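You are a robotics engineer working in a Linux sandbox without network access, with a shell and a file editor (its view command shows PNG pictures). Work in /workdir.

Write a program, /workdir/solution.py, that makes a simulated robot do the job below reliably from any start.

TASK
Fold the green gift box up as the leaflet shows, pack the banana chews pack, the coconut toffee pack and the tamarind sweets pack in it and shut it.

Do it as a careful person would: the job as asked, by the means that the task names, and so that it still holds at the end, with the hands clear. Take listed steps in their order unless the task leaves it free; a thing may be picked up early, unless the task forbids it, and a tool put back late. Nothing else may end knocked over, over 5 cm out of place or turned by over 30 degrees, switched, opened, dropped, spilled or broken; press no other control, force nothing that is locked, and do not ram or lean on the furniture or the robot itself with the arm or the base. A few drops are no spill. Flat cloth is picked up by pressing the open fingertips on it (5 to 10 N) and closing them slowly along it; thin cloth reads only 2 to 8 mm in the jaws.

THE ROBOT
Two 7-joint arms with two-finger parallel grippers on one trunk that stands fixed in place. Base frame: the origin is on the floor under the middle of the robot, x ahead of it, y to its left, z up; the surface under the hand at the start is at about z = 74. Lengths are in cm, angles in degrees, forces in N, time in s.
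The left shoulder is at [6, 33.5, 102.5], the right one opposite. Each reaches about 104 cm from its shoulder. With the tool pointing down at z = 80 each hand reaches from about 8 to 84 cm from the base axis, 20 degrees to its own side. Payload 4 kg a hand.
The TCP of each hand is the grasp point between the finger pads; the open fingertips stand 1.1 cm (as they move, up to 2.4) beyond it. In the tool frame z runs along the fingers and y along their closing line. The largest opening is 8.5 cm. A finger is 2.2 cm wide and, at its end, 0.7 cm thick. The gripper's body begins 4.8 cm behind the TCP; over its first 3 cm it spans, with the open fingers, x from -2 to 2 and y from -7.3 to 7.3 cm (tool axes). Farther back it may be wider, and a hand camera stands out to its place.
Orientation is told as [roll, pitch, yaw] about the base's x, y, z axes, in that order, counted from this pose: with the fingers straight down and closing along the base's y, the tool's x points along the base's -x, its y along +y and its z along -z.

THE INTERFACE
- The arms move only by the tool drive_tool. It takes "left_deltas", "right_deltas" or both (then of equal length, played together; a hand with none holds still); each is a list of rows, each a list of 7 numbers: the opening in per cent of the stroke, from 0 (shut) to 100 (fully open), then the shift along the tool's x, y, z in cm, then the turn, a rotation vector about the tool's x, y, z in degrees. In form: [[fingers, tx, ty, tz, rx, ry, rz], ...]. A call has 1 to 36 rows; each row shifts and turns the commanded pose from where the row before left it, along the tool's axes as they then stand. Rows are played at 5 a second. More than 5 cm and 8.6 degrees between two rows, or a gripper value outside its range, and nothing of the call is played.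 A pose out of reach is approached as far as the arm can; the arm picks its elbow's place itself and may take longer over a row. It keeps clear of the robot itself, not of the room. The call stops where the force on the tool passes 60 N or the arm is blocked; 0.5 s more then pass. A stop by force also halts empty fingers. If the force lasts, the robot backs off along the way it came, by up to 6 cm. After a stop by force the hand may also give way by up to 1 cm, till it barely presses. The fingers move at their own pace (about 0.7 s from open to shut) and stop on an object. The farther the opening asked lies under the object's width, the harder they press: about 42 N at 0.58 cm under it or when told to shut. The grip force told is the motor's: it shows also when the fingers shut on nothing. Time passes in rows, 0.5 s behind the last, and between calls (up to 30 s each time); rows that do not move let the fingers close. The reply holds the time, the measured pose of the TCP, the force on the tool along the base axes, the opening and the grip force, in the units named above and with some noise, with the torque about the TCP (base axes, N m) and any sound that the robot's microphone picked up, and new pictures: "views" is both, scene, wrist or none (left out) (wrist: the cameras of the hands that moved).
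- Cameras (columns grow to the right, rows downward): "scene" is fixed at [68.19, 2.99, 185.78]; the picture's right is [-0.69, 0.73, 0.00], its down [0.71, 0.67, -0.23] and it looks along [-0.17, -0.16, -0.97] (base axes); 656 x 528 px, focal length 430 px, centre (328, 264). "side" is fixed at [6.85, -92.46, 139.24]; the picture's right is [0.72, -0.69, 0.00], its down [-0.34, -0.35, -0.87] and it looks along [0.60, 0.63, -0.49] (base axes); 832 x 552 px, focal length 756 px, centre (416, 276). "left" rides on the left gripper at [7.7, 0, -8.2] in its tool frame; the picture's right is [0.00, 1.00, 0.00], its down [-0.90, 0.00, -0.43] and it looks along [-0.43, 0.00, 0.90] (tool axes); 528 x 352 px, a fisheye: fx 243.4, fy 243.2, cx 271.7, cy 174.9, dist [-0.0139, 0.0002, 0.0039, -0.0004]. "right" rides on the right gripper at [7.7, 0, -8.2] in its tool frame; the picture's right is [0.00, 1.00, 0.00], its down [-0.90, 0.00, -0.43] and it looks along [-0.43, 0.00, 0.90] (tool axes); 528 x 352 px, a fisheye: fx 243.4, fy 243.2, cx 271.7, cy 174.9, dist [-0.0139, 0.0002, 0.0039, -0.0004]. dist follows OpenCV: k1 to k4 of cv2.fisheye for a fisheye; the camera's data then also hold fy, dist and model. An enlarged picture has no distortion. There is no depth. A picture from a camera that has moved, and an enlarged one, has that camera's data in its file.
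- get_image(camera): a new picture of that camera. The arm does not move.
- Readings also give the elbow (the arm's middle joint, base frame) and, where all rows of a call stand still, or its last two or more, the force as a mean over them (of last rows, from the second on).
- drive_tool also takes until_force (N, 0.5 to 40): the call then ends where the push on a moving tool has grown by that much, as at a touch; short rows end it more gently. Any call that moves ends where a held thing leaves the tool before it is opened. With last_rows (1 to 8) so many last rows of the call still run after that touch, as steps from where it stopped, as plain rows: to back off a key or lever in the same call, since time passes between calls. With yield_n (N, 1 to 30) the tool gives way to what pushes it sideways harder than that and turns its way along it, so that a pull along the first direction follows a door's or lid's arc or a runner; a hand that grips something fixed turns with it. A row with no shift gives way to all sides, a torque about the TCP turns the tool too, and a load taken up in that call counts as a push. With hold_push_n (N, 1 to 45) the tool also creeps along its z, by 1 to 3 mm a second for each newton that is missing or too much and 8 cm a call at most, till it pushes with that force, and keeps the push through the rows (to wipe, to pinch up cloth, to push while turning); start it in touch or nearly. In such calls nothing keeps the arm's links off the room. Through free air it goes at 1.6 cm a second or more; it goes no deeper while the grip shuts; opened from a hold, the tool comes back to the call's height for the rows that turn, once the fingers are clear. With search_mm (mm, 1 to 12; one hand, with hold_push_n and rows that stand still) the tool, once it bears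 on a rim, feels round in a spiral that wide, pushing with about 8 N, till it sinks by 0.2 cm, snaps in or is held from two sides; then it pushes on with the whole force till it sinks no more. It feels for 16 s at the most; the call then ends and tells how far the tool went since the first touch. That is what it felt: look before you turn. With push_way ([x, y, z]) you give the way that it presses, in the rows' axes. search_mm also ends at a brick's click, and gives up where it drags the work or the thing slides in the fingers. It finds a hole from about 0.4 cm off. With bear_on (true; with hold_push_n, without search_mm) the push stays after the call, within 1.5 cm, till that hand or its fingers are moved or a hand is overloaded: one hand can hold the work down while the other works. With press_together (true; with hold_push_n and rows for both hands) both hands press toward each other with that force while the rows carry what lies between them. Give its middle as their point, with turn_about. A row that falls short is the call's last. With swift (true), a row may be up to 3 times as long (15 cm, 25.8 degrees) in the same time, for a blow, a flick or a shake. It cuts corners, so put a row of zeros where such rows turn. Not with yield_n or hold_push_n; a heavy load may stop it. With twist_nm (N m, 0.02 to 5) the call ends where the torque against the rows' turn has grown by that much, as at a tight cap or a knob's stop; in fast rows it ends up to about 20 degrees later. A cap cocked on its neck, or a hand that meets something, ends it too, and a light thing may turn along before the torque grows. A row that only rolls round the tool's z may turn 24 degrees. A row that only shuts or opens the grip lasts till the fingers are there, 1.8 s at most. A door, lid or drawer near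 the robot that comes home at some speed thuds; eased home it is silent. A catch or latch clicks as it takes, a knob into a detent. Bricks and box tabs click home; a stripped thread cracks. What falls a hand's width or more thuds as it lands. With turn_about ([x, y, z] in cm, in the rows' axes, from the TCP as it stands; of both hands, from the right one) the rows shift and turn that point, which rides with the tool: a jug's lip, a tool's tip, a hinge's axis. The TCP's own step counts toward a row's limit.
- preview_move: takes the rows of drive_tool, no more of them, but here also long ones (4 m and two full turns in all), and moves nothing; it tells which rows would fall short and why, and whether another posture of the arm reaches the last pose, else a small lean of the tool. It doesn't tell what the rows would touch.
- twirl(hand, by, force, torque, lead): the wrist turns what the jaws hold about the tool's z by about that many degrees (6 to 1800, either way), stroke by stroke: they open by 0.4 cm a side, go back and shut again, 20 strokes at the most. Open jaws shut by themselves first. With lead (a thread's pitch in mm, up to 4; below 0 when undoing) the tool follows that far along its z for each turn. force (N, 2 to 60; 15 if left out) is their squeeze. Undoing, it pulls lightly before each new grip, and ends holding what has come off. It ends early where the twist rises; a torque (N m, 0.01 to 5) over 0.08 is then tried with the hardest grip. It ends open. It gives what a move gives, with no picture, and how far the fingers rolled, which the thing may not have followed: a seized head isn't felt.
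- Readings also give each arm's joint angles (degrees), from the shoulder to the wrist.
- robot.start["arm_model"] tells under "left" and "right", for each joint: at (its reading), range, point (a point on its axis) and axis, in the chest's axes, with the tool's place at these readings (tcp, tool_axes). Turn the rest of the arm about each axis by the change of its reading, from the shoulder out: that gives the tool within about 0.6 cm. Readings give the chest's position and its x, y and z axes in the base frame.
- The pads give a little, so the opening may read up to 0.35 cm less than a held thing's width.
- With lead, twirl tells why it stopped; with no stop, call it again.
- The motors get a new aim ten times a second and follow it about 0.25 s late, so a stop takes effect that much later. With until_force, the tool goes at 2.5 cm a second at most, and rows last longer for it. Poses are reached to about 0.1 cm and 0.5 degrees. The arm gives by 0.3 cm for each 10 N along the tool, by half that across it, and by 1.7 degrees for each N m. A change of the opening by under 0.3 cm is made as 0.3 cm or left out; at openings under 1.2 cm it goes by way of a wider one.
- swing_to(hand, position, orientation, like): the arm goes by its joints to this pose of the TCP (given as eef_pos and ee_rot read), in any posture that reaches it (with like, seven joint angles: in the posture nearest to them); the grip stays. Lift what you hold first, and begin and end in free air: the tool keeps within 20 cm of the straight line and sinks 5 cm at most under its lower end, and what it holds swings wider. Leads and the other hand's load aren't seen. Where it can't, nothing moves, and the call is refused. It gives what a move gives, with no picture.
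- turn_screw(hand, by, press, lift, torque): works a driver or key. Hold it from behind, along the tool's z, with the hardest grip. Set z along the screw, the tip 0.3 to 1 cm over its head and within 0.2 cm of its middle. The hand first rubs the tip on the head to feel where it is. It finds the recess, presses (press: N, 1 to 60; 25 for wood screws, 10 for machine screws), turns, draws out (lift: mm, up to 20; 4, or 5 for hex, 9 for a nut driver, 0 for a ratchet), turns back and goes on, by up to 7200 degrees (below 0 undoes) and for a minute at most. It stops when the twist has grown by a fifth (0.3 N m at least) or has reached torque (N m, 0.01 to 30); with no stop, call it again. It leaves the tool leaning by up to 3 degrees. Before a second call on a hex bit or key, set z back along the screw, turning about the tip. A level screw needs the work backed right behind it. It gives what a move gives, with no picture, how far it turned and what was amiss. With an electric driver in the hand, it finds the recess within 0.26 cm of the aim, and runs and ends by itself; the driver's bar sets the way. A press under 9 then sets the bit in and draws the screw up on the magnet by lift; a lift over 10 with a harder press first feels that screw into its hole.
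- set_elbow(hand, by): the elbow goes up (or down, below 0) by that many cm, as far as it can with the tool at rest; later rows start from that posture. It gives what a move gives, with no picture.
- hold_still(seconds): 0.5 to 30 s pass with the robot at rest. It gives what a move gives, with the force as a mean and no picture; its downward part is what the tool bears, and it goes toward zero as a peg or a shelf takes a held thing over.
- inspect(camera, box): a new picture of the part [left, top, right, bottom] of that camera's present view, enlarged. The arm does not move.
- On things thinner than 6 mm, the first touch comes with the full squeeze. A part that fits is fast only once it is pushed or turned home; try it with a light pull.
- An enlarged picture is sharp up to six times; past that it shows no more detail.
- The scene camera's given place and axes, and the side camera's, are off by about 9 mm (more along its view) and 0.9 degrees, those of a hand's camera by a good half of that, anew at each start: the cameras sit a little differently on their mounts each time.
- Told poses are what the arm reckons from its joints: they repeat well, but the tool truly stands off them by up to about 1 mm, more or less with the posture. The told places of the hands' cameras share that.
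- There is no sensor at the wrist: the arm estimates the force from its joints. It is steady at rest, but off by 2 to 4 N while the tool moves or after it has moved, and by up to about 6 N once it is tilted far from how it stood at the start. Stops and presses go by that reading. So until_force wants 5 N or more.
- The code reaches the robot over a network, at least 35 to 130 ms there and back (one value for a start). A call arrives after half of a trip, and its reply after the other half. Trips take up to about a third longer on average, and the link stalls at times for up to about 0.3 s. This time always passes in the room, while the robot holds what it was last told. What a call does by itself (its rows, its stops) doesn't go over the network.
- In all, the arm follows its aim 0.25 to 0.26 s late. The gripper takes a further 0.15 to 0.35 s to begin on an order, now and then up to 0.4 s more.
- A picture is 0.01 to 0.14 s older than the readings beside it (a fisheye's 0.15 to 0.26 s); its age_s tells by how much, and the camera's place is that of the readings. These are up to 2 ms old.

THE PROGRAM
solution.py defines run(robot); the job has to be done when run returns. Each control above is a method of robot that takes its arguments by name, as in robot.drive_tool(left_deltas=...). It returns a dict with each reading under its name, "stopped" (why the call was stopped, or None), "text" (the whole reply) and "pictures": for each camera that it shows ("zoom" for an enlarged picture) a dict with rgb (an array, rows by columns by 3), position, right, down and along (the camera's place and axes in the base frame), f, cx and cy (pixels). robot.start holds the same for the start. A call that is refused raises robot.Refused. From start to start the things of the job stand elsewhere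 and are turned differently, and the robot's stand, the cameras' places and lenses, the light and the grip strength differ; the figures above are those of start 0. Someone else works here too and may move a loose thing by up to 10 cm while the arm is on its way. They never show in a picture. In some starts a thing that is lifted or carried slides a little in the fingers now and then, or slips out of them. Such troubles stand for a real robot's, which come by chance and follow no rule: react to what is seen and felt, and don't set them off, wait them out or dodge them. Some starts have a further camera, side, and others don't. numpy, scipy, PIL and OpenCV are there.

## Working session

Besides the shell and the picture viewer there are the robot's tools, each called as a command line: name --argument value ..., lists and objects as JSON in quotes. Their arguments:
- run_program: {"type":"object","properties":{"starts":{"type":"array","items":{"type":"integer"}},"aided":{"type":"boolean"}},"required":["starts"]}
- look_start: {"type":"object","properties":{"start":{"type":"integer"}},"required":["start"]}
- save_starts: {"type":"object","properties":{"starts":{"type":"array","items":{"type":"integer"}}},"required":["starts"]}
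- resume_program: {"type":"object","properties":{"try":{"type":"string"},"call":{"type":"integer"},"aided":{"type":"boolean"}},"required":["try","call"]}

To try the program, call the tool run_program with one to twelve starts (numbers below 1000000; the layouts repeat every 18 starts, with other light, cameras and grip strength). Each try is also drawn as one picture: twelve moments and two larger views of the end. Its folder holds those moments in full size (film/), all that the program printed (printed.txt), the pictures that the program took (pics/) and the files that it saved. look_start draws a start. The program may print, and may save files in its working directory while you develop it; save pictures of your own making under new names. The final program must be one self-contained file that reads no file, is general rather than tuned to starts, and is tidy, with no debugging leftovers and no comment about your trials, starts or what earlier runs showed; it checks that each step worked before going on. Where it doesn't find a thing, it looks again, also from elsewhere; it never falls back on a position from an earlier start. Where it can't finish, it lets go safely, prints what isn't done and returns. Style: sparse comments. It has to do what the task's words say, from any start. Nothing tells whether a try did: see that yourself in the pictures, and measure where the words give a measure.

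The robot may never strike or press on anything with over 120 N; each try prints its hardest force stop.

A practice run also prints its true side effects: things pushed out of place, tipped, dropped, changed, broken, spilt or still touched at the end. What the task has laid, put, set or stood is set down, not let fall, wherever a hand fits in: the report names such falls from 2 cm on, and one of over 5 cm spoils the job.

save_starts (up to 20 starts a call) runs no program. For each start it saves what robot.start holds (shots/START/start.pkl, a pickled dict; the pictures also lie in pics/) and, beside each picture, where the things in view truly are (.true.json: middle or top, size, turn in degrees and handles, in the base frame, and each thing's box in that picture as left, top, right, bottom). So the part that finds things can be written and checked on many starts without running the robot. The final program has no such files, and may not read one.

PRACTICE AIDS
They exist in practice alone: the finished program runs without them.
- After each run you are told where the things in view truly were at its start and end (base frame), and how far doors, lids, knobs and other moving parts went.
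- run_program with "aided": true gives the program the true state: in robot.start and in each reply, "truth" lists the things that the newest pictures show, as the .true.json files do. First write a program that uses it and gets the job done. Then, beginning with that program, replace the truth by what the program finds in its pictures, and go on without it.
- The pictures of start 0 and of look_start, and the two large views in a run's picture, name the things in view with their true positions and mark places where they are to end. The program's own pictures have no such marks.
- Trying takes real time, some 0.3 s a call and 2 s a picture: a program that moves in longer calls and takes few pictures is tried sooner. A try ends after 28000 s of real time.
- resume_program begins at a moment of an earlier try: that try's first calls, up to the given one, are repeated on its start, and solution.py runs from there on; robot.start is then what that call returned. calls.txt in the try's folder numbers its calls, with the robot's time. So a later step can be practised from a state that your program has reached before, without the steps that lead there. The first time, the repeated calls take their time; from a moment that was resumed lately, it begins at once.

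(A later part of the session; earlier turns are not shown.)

View /workdir/tmp/m.png

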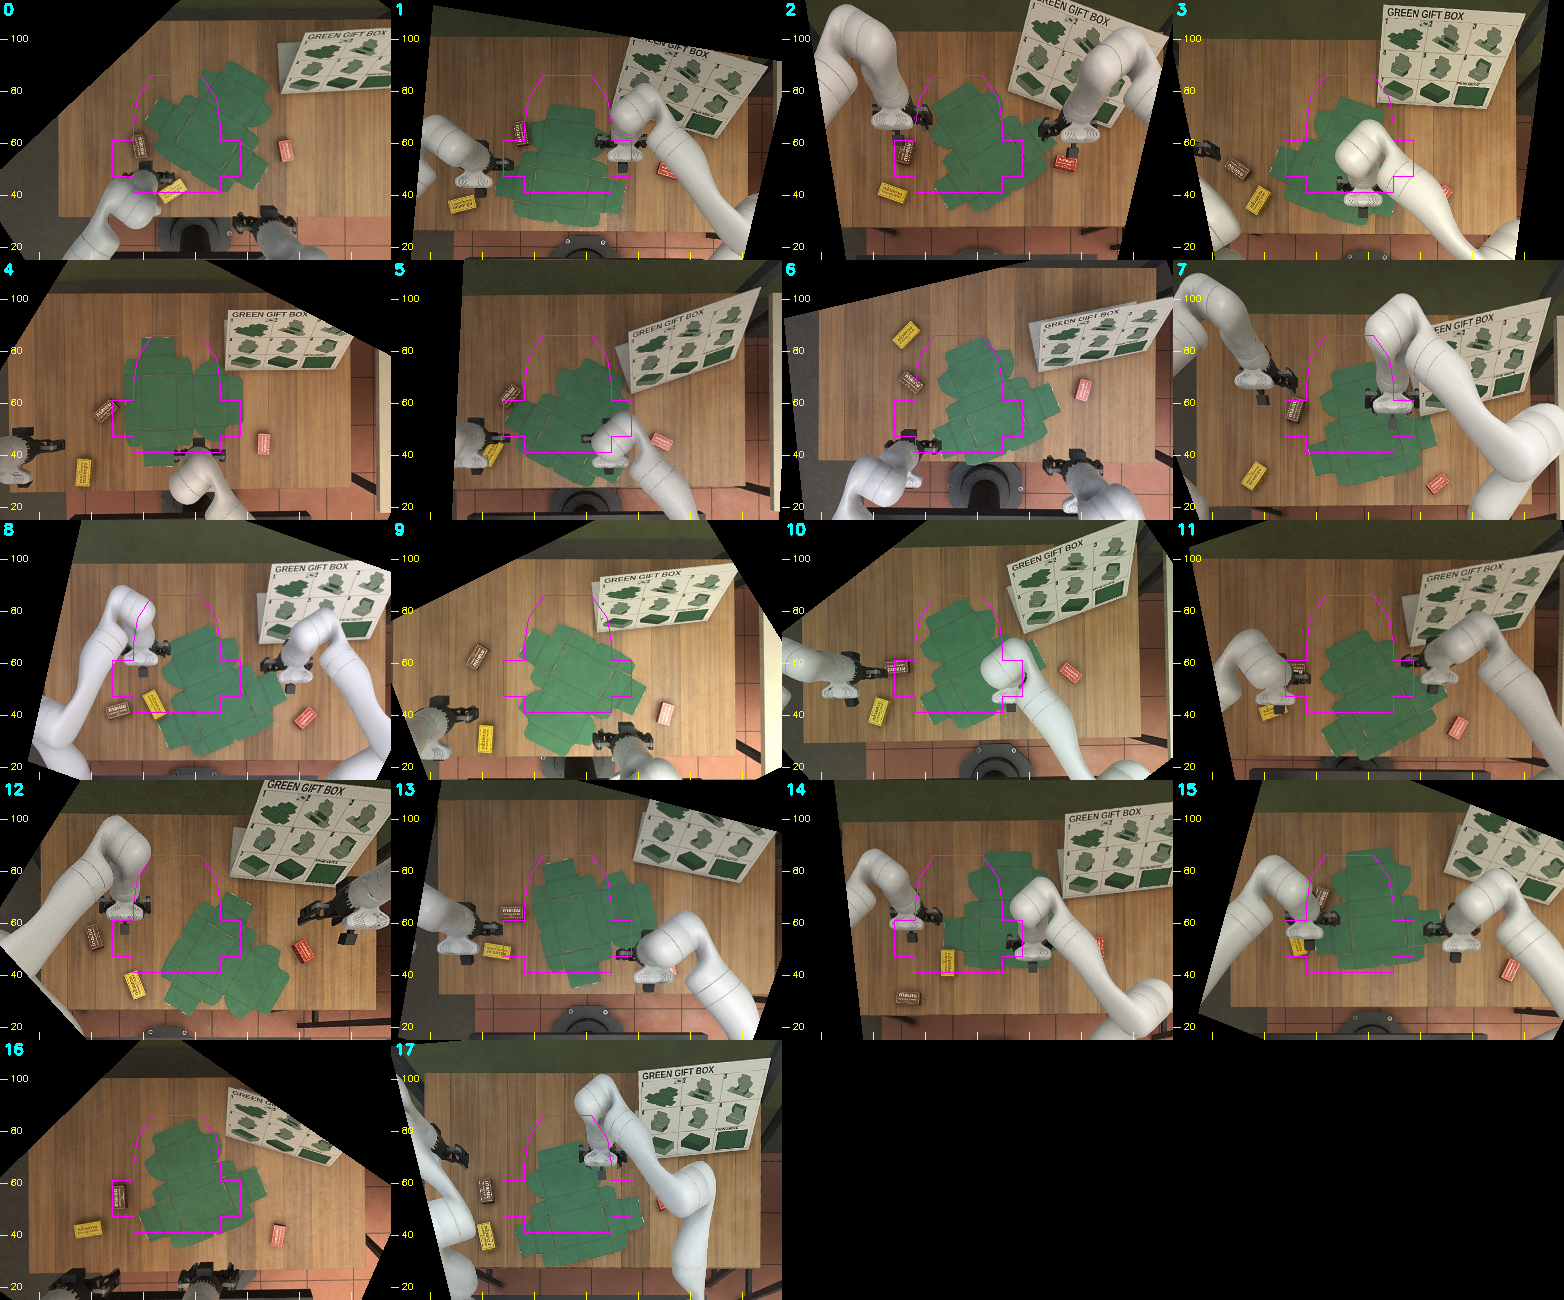

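```bash
cd /workdir; ls; ls dev; ls runs | tail -5; cat dev/core.py
```

```text
__pycache__
dev
pics
runs
shots
solution.py
start0
tmp
a1.py
a2.py
a3.py
a4.py
a5.py
a6.py
a7.py
core.py
d1.py
dbg.py
e1.py
e2.py
e3.py
e4.py
e5.py
e6.py
e7.py
e8.py
e9.py
kin.py
lg
lib0.py
lib1.py
mk
mock.py
mont.py
ops.py
p1.py
viz.py
032_start16
033_start16
034_start16
035_start16
036_start16
import re

import cv2
import numpy as np
from scipy.spatial.transform import Rotation as Rot

HANDS = ('left', 'right')
HAND = {-1: 'left', 1: 'right'}
DOWN = np.diag([-1., 1., -1.])
U, V, W = np.eye(3)
STROKE = 8.5
CARD = 0.3


def sind(a):
    return np.sin(np.radians(a))


def cosd(a):
    return np.cos(np.radians(a))


def vec(*a):
    return np.array(a, float)


def unit(a):
    return np.asarray(a, float) / np.linalg.norm(a)


def turn(axis, deg):
    return Rot.from_rotvec(unit(axis) * np.radians(deg)).as_matrix()


def wrap(a, period=360):
    return (a + period / 2) % period - period / 2


def tilt(deg, toward):
    """The upright, tipped toward a level direction."""
    return W * cosd(deg) + unit(toward) * sind(deg)


def aim(up, cam):
    """Tool axes with the wrist in direction `up` and the camera on side `cam`."""
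    z = -unit(up)
    x = unit(cam - z * (cam @ z))
    return np.stack([x, np.cross(z, x), z], 1)


def reach(gap):
    """How far the fingertips stand beyond the TCP at this opening."""
    return np.sqrt(5.75 ** 2 - (gap / 2 - 0.57) ** 2) - 3.3


def between(start, end, steps):
    """Even steps from one (position, axes, opening) to another."""
    spin = Rot.from_matrix(start[1].T @ end[1]).as_rotvec()
    return [(start[0] + (end[0] - start[0]) * t, start[1] @ Rot.from_rotvec(spin * t).as_matrix(),
             start[2] + (end[2] - start[2]) * t) for t in np.arange(1, steps + 1) / steps]


class Pose:
    """A place for the fingertips' middle (or the tool point `ref` beside it), with an opening and a pace."""

    def __init__(self, at, axes, gap=0.0, step=3.0, ref=(0, 0, 0)):
        self.axes, self.gap, self.step = axes, gap, step
        self.tcp = vec(*at) - axes @ (vec(*ref) + W * reach(gap))


class Arms:
    """Plays poses given in the box's frame: u to the right, v toward the lid, w up from the table."""

    def __init__(self, robot):
        self.robot = robot
        self.state = robot.start
        self.origin, self.axes = vec(0, 0, 74), np.eye(3)
        self.gap = {h: min(STROKE, self.state[h + '_gripper_width']) for h in HANDS}
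        self.cmd = {h: self.measured(h) for h in HANDS}

    def call(self, name, **args):
        reply = getattr(self.robot, name)(**args)
        if 'left_eef_pos' in reply:
            self.state = reply
        return reply

    def measured(self, hand):
        axes = Rot.from_euler('xyz', self.state[hand + '_ee_rot'], degrees=True).as_matrix() @ DOWN
        return vec(*self.state[hand + '_eef_pos']), axes

    def set_frame(self, x, y, yaw):
        self.origin, self.axes = vec(x, y, self.origin[2]), turn(W, yaw)

    def tip(self, hand):
        p, axes = self.measured(hand)
        return self.axes.T @ (p + axes[:, 2] * reach(min(STROKE, self.state[hand + '_gripper_width'])) - self.origin)

    def force(self, hand):
        return self.axes.T @ vec(*self.state[hand + '_contact_force'])

    def here(self, hand, shift=(0, 0, 0), gap=None, step=3.0):
        """The commanded pose, shifted."""
        p, axes = self.cmd[hand]
        pose = Pose((0, 0, 0), self.axes.T @ axes, self.gap[hand] if gap is None else gap, step)
        pose.tcp = self.axes.T @ (p - self.origin) + shift
        return pose

    def rows(self, hand, poses):
        track = [(*self.cmd[hand], self.gap[hand])]
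        for pose in poses:
            p, axes, _ = track[-1]
            q, to = self.origin + self.axes @ pose.tcp, self.axes @ pose.axes
            steps = max(np.linalg.norm(q - p) / pose.step, np.degrees(Rot.from_matrix(axes.T @ to).magnitude()) / 8, 1)
            track += between(track[-1], (q, to, pose.gap), int(np.ceil(steps - 1e-6)))
        return track[1:]

    def move(self, plans, **args):
        """Plays a list of poses for each hand; tells whether it ran to its end."""
        tracks = {h: self.rows(h, poses) for h, poses in plans.items()}
        length = max(map(len, tracks.values()))
        tracks = {h: track + track[-1:] * (length - len(track)) for h, track in tracks.items()}
        while any(tracks.values()):
            deltas = {}
            for hand, track in tracks.items():
                p, axes = self.cmd[hand]
                deltas[hand + '_deltas'] = rows = []
                for q, to, gap in track[:36]:
                    spin = Rot.from_matrix(axes.T @ to).as_rotvec(degrees=True)
                    rows.append([float(x) for x in (np.clip(gap / STROKE * 100, 0, 100), *axes.T @ (q - p), *spin)])
                    p, axes, self.gap[hand] = q, to, gap
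                self.cmd[hand] = p, axes
            reply = self.call('drive_tool', **deltas, **args)
            parted = re.search(r'stopped in row (\d+).*left the tool', reply['text'])
            if parted:
                # Fingers coming off the card end the call too: take up both hands' aims again.
                tracks = {h: track[int(parted[1]) - 1:] for h, track in tracks.items()}
                length = max(map(len, tracks.values()))
                for hand in HANDS:
                    track = tracks.get(hand) or [(*self.cmd[hand], self.gap[hand])] * length
                    self.cmd[hand] = self.measured(hand)
                    tracks[hand] = between((*self.cmd[hand], track[0][2]), track[0], 3) + track[1:]
                continue
            short = [h for h in HANDS if reply['stopped'] or h + ' hand out of reach' in reply['text']]
            for hand in short:
                self.cmd[hand] = self.measured(hand)
            if short:
                return False
            tracks = {h: track[36:] for h, track in tracks.items()}
        return True

    def go(self, hand, *poses, **args):
        return self.move({hand: poses}, **args)

    def wait(self, seconds):
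        self.call('hold_still', seconds=seconds)

    def swing(self, hand, position, axes, like):
        angles = Rot.from_matrix(axes @ DOWN).as_euler('xyz', degrees=True)
        self.call('swing_to', hand=hand, position=[float(x) for x in position],
                  orientation=[float(x) for x in angles], like=list(like))
        self.cmd = {h: self.measured(h) for h in HANDS}
```

```bash
cd /workdir; cat dev/ops.py; cat dev/a6.py dev/a7.py; cat dev/mk dev/lg
```

```text
MOCK = False
HOME = (1, 34, -35, 80, 20, 72, 142)
CANON = (49, 5, -90)


def home(b):
    for s, h in HAND.items():
        b.swing(h, (46, -s * 20, 98), DOWN, HOME)


SIZES = {'banana': (10, 5), 'coconut': (9, 4.8), 'tamarind': (8, 4.6)}


def inward(b, s, along=U):
    """of the two senses of a direction, the one the wrist of side s can turn the camera to"""
    return along if (b.axes @ along) @ vec(-0.35, s, 0) > 0 else -along


def grab(b, s, key):
    h, width = HAND[s], SIZES[key][1]
    b.set_frame(*b.pack(key)); R = aim(W, inward(b, s))
    b.go(h, Pose((0, 0, 10), R, 8.5, 4), Pose((0, 0, 3.5), R, 8.5), Pose((0, 0, 0.9), R, 8, 1.5), Pose((0, 0, 0.7), R, width - 0.5), Pose((0, 0, 0.7), R, width - 0.5))
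    b.wait(0.5); b.show('grabbed', h)
    b.go(h, b.here(h, W * 3, step=1.5))


def park(b, s, key, x, y):
    h, width = HAND[s], SIZES[key][1]
    grab(b, s, key)
    b.set_frame(x, y, 0); R = aim(W, -U)
    b.go(h, Pose((0, 0, 3.7), R, width - 0.5), Pose((0, 0, 0.7), R, width - 0.5, 1), Pose((0, 0, 0.9), R, width + 2.5))
    b.go(h, b.here(h), b.here(h, W * 10))


def drag(b, x, y, yaw, gain=1.65, depth=0.5):
    """two shut fingers slide the flat blank toward the pose"""
    da = wrap(yaw - b.where()[2]); shift = b.axes.T @ (vec(x, y, 74) - b.origin)
    k = min(1, 25 / max(abs(da), 1e-3), 7 / max(np.linalg.norm(shift), 1e-3)) * gain
    da, shift = da * k, shift * k
    R = b.axes.T @ DOWN
    d = turn(W, -da / 2) @ b.axes.T @ vec(0, -1, 0)
    P = {h: vec(0, 1.5, 0) - shift * 0.2 + s * 14.5 * d for s, h in HAND.items()}
    b.move({h: [Pose(P[h] + 6 * W, R, 0, 4), Pose(P[h] + 1.3 * W, R, 0, 2), Pose(P[h] - depth * W, R, 0, 0.5)] for h in HANDS})
    b.show('pressed')
    n = int(max(abs(da) / 4, np.linalg.norm(shift) / 1.2, 1))
    b.move({h: [Pose(shift * t + turn(W, da * t) @ P[h] - depth * W, R) for t in np.arange(1, n + 1) / n] for h in HANDS})
    b.move({h: [b.here(h, (0, 0, 1.5), step=0.7), b.here(h, (0, 0, 10))] for h in HANDS})
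    b.zoom('scene', 0, 8, 0, 22); b.show(f'dragged by {f1(shift)} {da:.0f}'); b.refit()


def settle(b, x, y, yaw):
    for _ in range(12):
        p = b.where()
        if np.hypot(p[0] - x, p[1] - y) < 1.5 and abs(wrap(p[2] - yaw)) < 3: return
        drag(b, x, y, yaw)


def press(b, h, at, R, gap, depth=1.6):
    low = 1.1 * abs(R[2, 0]) * 0.7
    at = vec(*at) + W * (low + CARD)
    b.go(h, Pose(at - R[:, 2] * 10, R, gap), Pose(at + W * 0.8, R, gap), Pose(at - W * depth, R, gap, 0.5))


def unpress(b, h, depth=2.2):
    b.go(h, b.here(h, (0, 0, depth), step=0.7), b.here(h, W * depth - b.here(h).axes[:, 2] * 9))


def pry(b, s, hinge, length, cam, top=72, pre=0.7):
    F, out = HAND[s], s * U
    hinge = vec(*hinge, 0); R = aim(W, cam)
    ref = (R.T @ -out) * 0.65
    P = lambda x, w, st: Pose(hinge + out * x + W * w, R, 0, st, ref)
    b.go(F, P(length + 1, 8, 3), P(length + 1, 0.8, 2), P(length + 1, -0.2, 0.35), P(length - 0.9, -0.2, 0.35))
    e = (b.tip(F) - hinge) @ out - 0.65
    b.show(f'in e={e - length:.2f}', F)
    A = lambda a: P((e - pre) * cosd(a) + 0.13 * sind(a), 0.15 + (e - pre) * sind(a) - 0.13 * cosd(a) - 0.2 * max(0, 1 - a / 10), 0.6)
    b.go(F, *[A(a) for a in range(0, top + 1, 4)]); b.show(f'   {top}', F)
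    b.wait(1)
    b.go(F, b.here(F, out * 0.7 + W * 1.2, step=0.7), b.here(F, out * 3 + W * 4)); b.show('   off', F)


def scoop(s, hinge, length, cam, gap=7):
    """open jaws whose lower finger slides along the table under a raised flap"""
    R = aim(tilt(54, s * U), cam)
    ref = vec(0, np.sign(R[:, 1] @ -W) * (gap / 2 + 0.33), -0.33)
    P = lambda x, w, st: Pose(vec(*hinge, 0) + s * U * x + W * w, R, gap, st, ref)
    return [P(length + 2, 6, 3), P(length + 1.5, 0.65, 1.5), P(3.6, 0.65, 0.8)]


def back_wall(b, s=-1):
    F, H = HAND[s], HAND[-s]
    b.zoom('scene', s * 6, 16, 0, 12); b.refit()
    b.go(F, Pose((s * 17, 20, 10), aim(W, -s * U)))
    press(b, H, (-s * 4, 20.5, 0), aim(tilt(20, -V), -V), 8.5, 1.4); b.show('hold')
    pry(b, s, (s * 9.7, 20.5), 5.5, V)
    unpress(b, H); b.refit()
    press(b, H, (s * 3, -3.5, 0), aim(tilt(33, -V), -V), 8.5, 1.5); b.show('hold')

    def wing(th, phi, lid, gap=0, step=1.5, v=19, depth=2.0):
        Rb = turn(U, th); Rl = Rb @ turn(U, lid)
        o = vec(0, 6.65, 0.15) + Rb @ V * 6.5 + Rl @ vec(s * 9.7, v - 13.15, 0)
        out = Rl @ (s * U * cosd(phi) + W * sind(phi))
        return Pose(o + out * depth, aim(out, Rl @ V), gap, step)
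    b.go(F, *scoop(s, (s * 9.7, 19), 5.5, V)); b.show('scoop', F)
    b.go(F, wing(0, 45, 0, 1.6, 0.5)); b.show('round wing', F)
    b.go(F, wing(0, 45, 0)); b.wait(0.5)
    f = lambda t: wing(t, np.interp(t, (5, 70, 120, 160), (45, 0, 0, -20)), np.interp(t, (100, 160), (0, -50)))
    b.go(F, *[f(t) for t in range(5, 141, 5)]); b.show('140')
    b.go(F, *[f(t) for t in range(145, 161, 5)]); b.show('160', j=True)
    b.wait(25)
    b.go(F, *[wing(t, np.interp(t, (85, 160), (5, -20)), np.interp(t, (85, 160), (-15, -50))) for t in range(155, 84, -5)]); b.show('back')
    b.go(F, b.here(F, gap=5)); b.wait(0.5); b.go(F, b.here(F, (s * 7, 0, 0))); b.show('let go')
    unpress(b, H)


def front_wall(b, s=1):
    F, H = HAND[s], HAND[-s]
    b.go(H, Pose((-s * 22, 0, 16), aim(tilt(30, -s * U), s * U)), Pose((-s * 16, -9, 14), aim(W, -V)))
    b.go(F, Pose((s * 22, -9, 12), aim(W, -V)))
    b.zoom('scene', s * 6, -5, 0, 12); b.refit()
    press(b, H, (-s * 2, -8.5, 0), aim(tilt(10, -V), -V), 8.5, 1.4); b.show('hold')
    pry(b, s, (s * 10.5, -9.5), 6.2, -V)
    unpress(b, H); b.refit()
    press(b, H, (-s * 1, 1.8, 0), aim(tilt(6, -V), -V), 8.5, 1.7); b.show('hold')

    def ear(th, phi, gap=0, step=1.5, r=3.6, beta=14):
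        Rw = turn(-U, th)
        out, radial = Rw @ (s * U * cosd(phi) + W * sind(phi)), Rw @ -V
        up = out * cosd(beta) + radial * sind(beta)
        return Pose(vec(s * 10.5, -6.65, 0.15) + radial * r + out * 2.4, aim(up, radial), gap, step)
    b.go(F, *scoop(s, (s * 10.5, -10.3), 6.2, -V)); b.show('scoop', F)
    b.go(F, ear(0, 42, 1.6, 0.5)); b.show('round ear', F)
    b.go(F, ear(0, 42)); b.wait(0.5)
    f = lambda t: ear(t, np.interp(t, (0, 90, 160), (42, 0, -40)))
    b.go(F, *[f(t) for t in range(5, 151, 5)]); b.show('150')
    b.wait(20)
    b.go(F, *[f(t) for t in range(145, 84, -5)]); b.show('back')
    b.go(F, b.here(F, gap=4)); b.wait(0.5); b.go(F, b.here(F, -7 * b.here(F).axes[:, 2])); b.show('let go')
    unpress(b, H)


def ear_in(b, s, t, top=155):
    """sweeps the ear on side s of the front (t=-1) or back (t=1) wall round its hinge"""
    F = HAND[s]
    hinge = vec(s * 10.5, t * 6.75, 1.1)

    def pose(a, r=4.8, clear=0.0, w=0.0, step=1.2):
        along, outer = s * U * cosd(a) - t * V * sind(a), s * U * sind(a) + t * V * cosd(a)
        up = unit(tilt(42, s * U) - V * (np.interp(a, (70, 140), (0, 0.35)) if t > 0 else 0))
        R = aim(up, -V)
        half = np.abs(R[:, :2].T @ outer) @ (1.1, 0.65)
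        return Pose(hinge + along * r + outer * (0.15 + half + clear) + W * w, R, 0, step)
    a0 = -22
    b.go(F, pose(a0, 7.5, 1, 8, 3), pose(a0, 7.5, 1, 0, 2), pose(a0, 5.3, 1))
    b.go(F, *[pose(a, np.interp(a, (30, 90), (5.3, 4.8))) for a in range(a0, top + 1, 8)], pose(top)); b.show(f'ear {s} {t}', F)
    b.wait(4)
    b.go(F, *[pose(a, step=2) for a in range(top, 59, -15)], pose(60, 6, 1.5, 1, 2), pose(60, 9, 2, 9, 3)); b.show('   off', F)


def ears(b, s):
    F, H = HAND[s], HAND[-s]
    b.zoom('scene', s * 5, 0, 0, 12); b.refit()
    b.go(F, Pose((s * 24, -3, 12), aim(tilt(42, s * U), -V)))
    press(b, H, (-s * 3, -0.5, 0), aim(tilt(6, -V), -V), 7, 1.4); b.show('hold')
    ear_in(b, s, -1)
    ear_in(b, s, 1)
    unpress(b, H)


def draw_up(b, s):
    """open fingers press on both ears' top edges and close, which draws the front and back wall upright"""
    h = HAND[s]; R = aim(W, -s * U)
    P = lambda w, gap, step=0.25: Pose((s * 10.5, 0, w), R, gap, step)
    b.go(h, Pose((s * 9, 0, 13), R, 8.5), P(7.8, 8.5, 2), P(6.6, 8.5, 0.5), P(6.2, 7), P(5.8, 5.5), P(5.6, 4.4), P(5.6, 4.4)); b.show('drawn', h)


def side(b, s, first=True):
    F, H = HAND[s], HAND[-s]
    b.zoom('scene', s * 8, 0, 0, 13); b.refit()
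    b.move({F: [Pose((s * 26, 0, 12), aim(W, -V))], H: [Pose((-s * 8, 0, 14), aim(tilt(10, -s * U), s * U - V), 3)]})
    press(b, H, (-s * 3.7, 0.3, 0), aim(tilt(20, -s * U), s * U), 2, 1.5); b.show('hold', H)
    pry(b, s, (s * 18, 0), 6.3, -V)

    def jaws(x, w, gap, lean, step=1.0, finger=1, v=0):
        """(x, w): the tip of the inner (1) or outer (-1) finger's pad"""
        across = vec(s * cosd(lean), 0, -sind(lean))
        return Pose(vec(s * x, v, w) + across * finger * gap / 2, aim(tilt(lean, s * U), -V), gap, step)
    low = lambda x, w, gap, step=1.0: jaws(x, w, gap, 54, step, -1)
    flat = lambda x, w, step=1.0, lean=42: Pose((s * x, 0, w), aim(tilt(lean, s * U), -s * U), 0, step)
    b.go(F, low(26.5, 6, 7, 3), low(25.5, 0.7, 7, 2), low(19.2, 0.7, 7), low(17.8, 3, 7.5), low(15.8, 4.3, 8.5), low(14, 4.8, 8.5)); b.show('raised', F); b.wait(1)
    b.go(F, low(17, 5, 8.5, 2), low(24, 8, 8.5, 2), flat(24, 7, 2), flat(21, 3.3, 2, 52)); b.show('again', F)
    b.go(F, flat(18, 3.5, 1, 52), flat(16, 5.2, 1, 50), flat(13.8, 6.6, 1, 46), flat(11.3, 7.3)); b.show('up', F); b.wait(3)
    b.go(F, flat(12.5, 7.6, 0.6), flat(18.5, 8, 2), jaws(18.5, 10, 5, 50, 2)); b.show('behind', F)
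    unpress(b, H); draw_up(b, -s); b.zoom('scene', 0, 0, 0, 18); b.show('drawn', H); b.refit()
    def roll(x, w, gap, lean, step=1.0):
        R = aim(tilt(lean, s * U), V) @ turn(V, BACK)
        return Pose((s * x, 2.2, w), R, gap, step, ref=(-1.1, np.sign(R[0, 1]) * -s * gap / 2, 0))
    if MOCK: b.x['an'] = dict(FW=90, BW=90, LID=-18, LFE=90, RFE=90, LBE=90, RBE=90)
    b.go(F, Pose((s * 23, 0, 9), aim(tilt(50, s * U), W), 3), roll(18.5, 10, 5, 50, 2)); b.show('flipped', F, j=True)
    b.go(F, roll(14, 11, 6.5, 50, 1.5), roll(9.8, 10.8, 6.5, 50), roll(7.2, 9.3, 6.4, 48)); b.show('over', F, j=True)
    b.go(F, roll(6.3, 7.4, 5.9, 36), roll(6.5, 5.8, 5.1, 26), roll(7.1, 4.3, 4.15, 16), roll(8.2, 3.2, 2.9, 7), roll(9, 2.6, 2, 0)); b.show('down', F, j=True)
    if MOCK: b.x['an'].update({'LR'[s > 0] + k: a for k, a in zip('OTI', (90, 60, 120))})
    clamp = lambda w, gap, step: roll(10.53 - gap / 2, w, gap, 0, step)
    b.go(F, clamp(2.4, 1.5, 0.3), clamp(2.4, 0.2, 0.3)); b.wait(1); b.show('clamp', F)
    b.go(H, b.here(H, W * 2, step=0.7), b.here(H, W * 7)); b.show('H off', F)
    b.go(F, clamp(2.4, 1.0, 0.3)); b.wait(1); b.show('eased', F)
    for w in np.arange(1.6, -1.1, -0.3):
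        ok = b.go(F, clamp(w, 1.0, 0.2), soft=True); b.show(f"press {b.state[F + '_grip_force']} {b.state[F + '_torque']}", F)
        if 'click' in b.state['text'] or not ok or b.force(F)[2] > 48: break
    b.wait(2); b.show('held', F)
    b.go(F, clamp(3, 1.0, 0.6), clamp(3, 3, 0.6)); b.go(F, clamp(10, 3, 2), Pose((s * 20, 0, 14), aim(W, -s * U)), Pose((s * 20, 0, 14), aim(W, -V))); b.show('off', F, j=True)
    b.zoom('scene', 0, 0, 5, 18); b.show('end', F)
    if MOCK: del b.x['an']
BACK = 38

def build(b):
    b.refit(); home(b)
    if MOCK: b.set_frame(*CANON)
    else:
        b.zoom('scene', 0, 8, 0, 45)
        park(b, -1, 'banana', 42, 46); park(b, -1, 'coconut', 56, 46); park(b, 1, 'tamarind', 42, -38)
        home(b); b.refit(); b.zoom('scene', 0, 8, 0, 22); b.refit()
        settle(b, *CANON)
    back_wall(b); b.show('back')
    front_wall(b)
    ears(b, 1); ears(b, -1); b.zoom('scene', 0, 0, 0, 20); b.show('ears')
    side(b, -1); side(b, 1)


def run(robot):
    build(Dev(robot))
RESUME = ('033_start16', 114)
#!/bin/bash
cd /workdir; cat dev/core.py dev/dbg.py "${@/#/dev/}" > solution.py; python3 -m py_compile solution.py
#!/bin/bash
cat $(ls -d /workdir/runs/*|tail -1)/log.txt
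```

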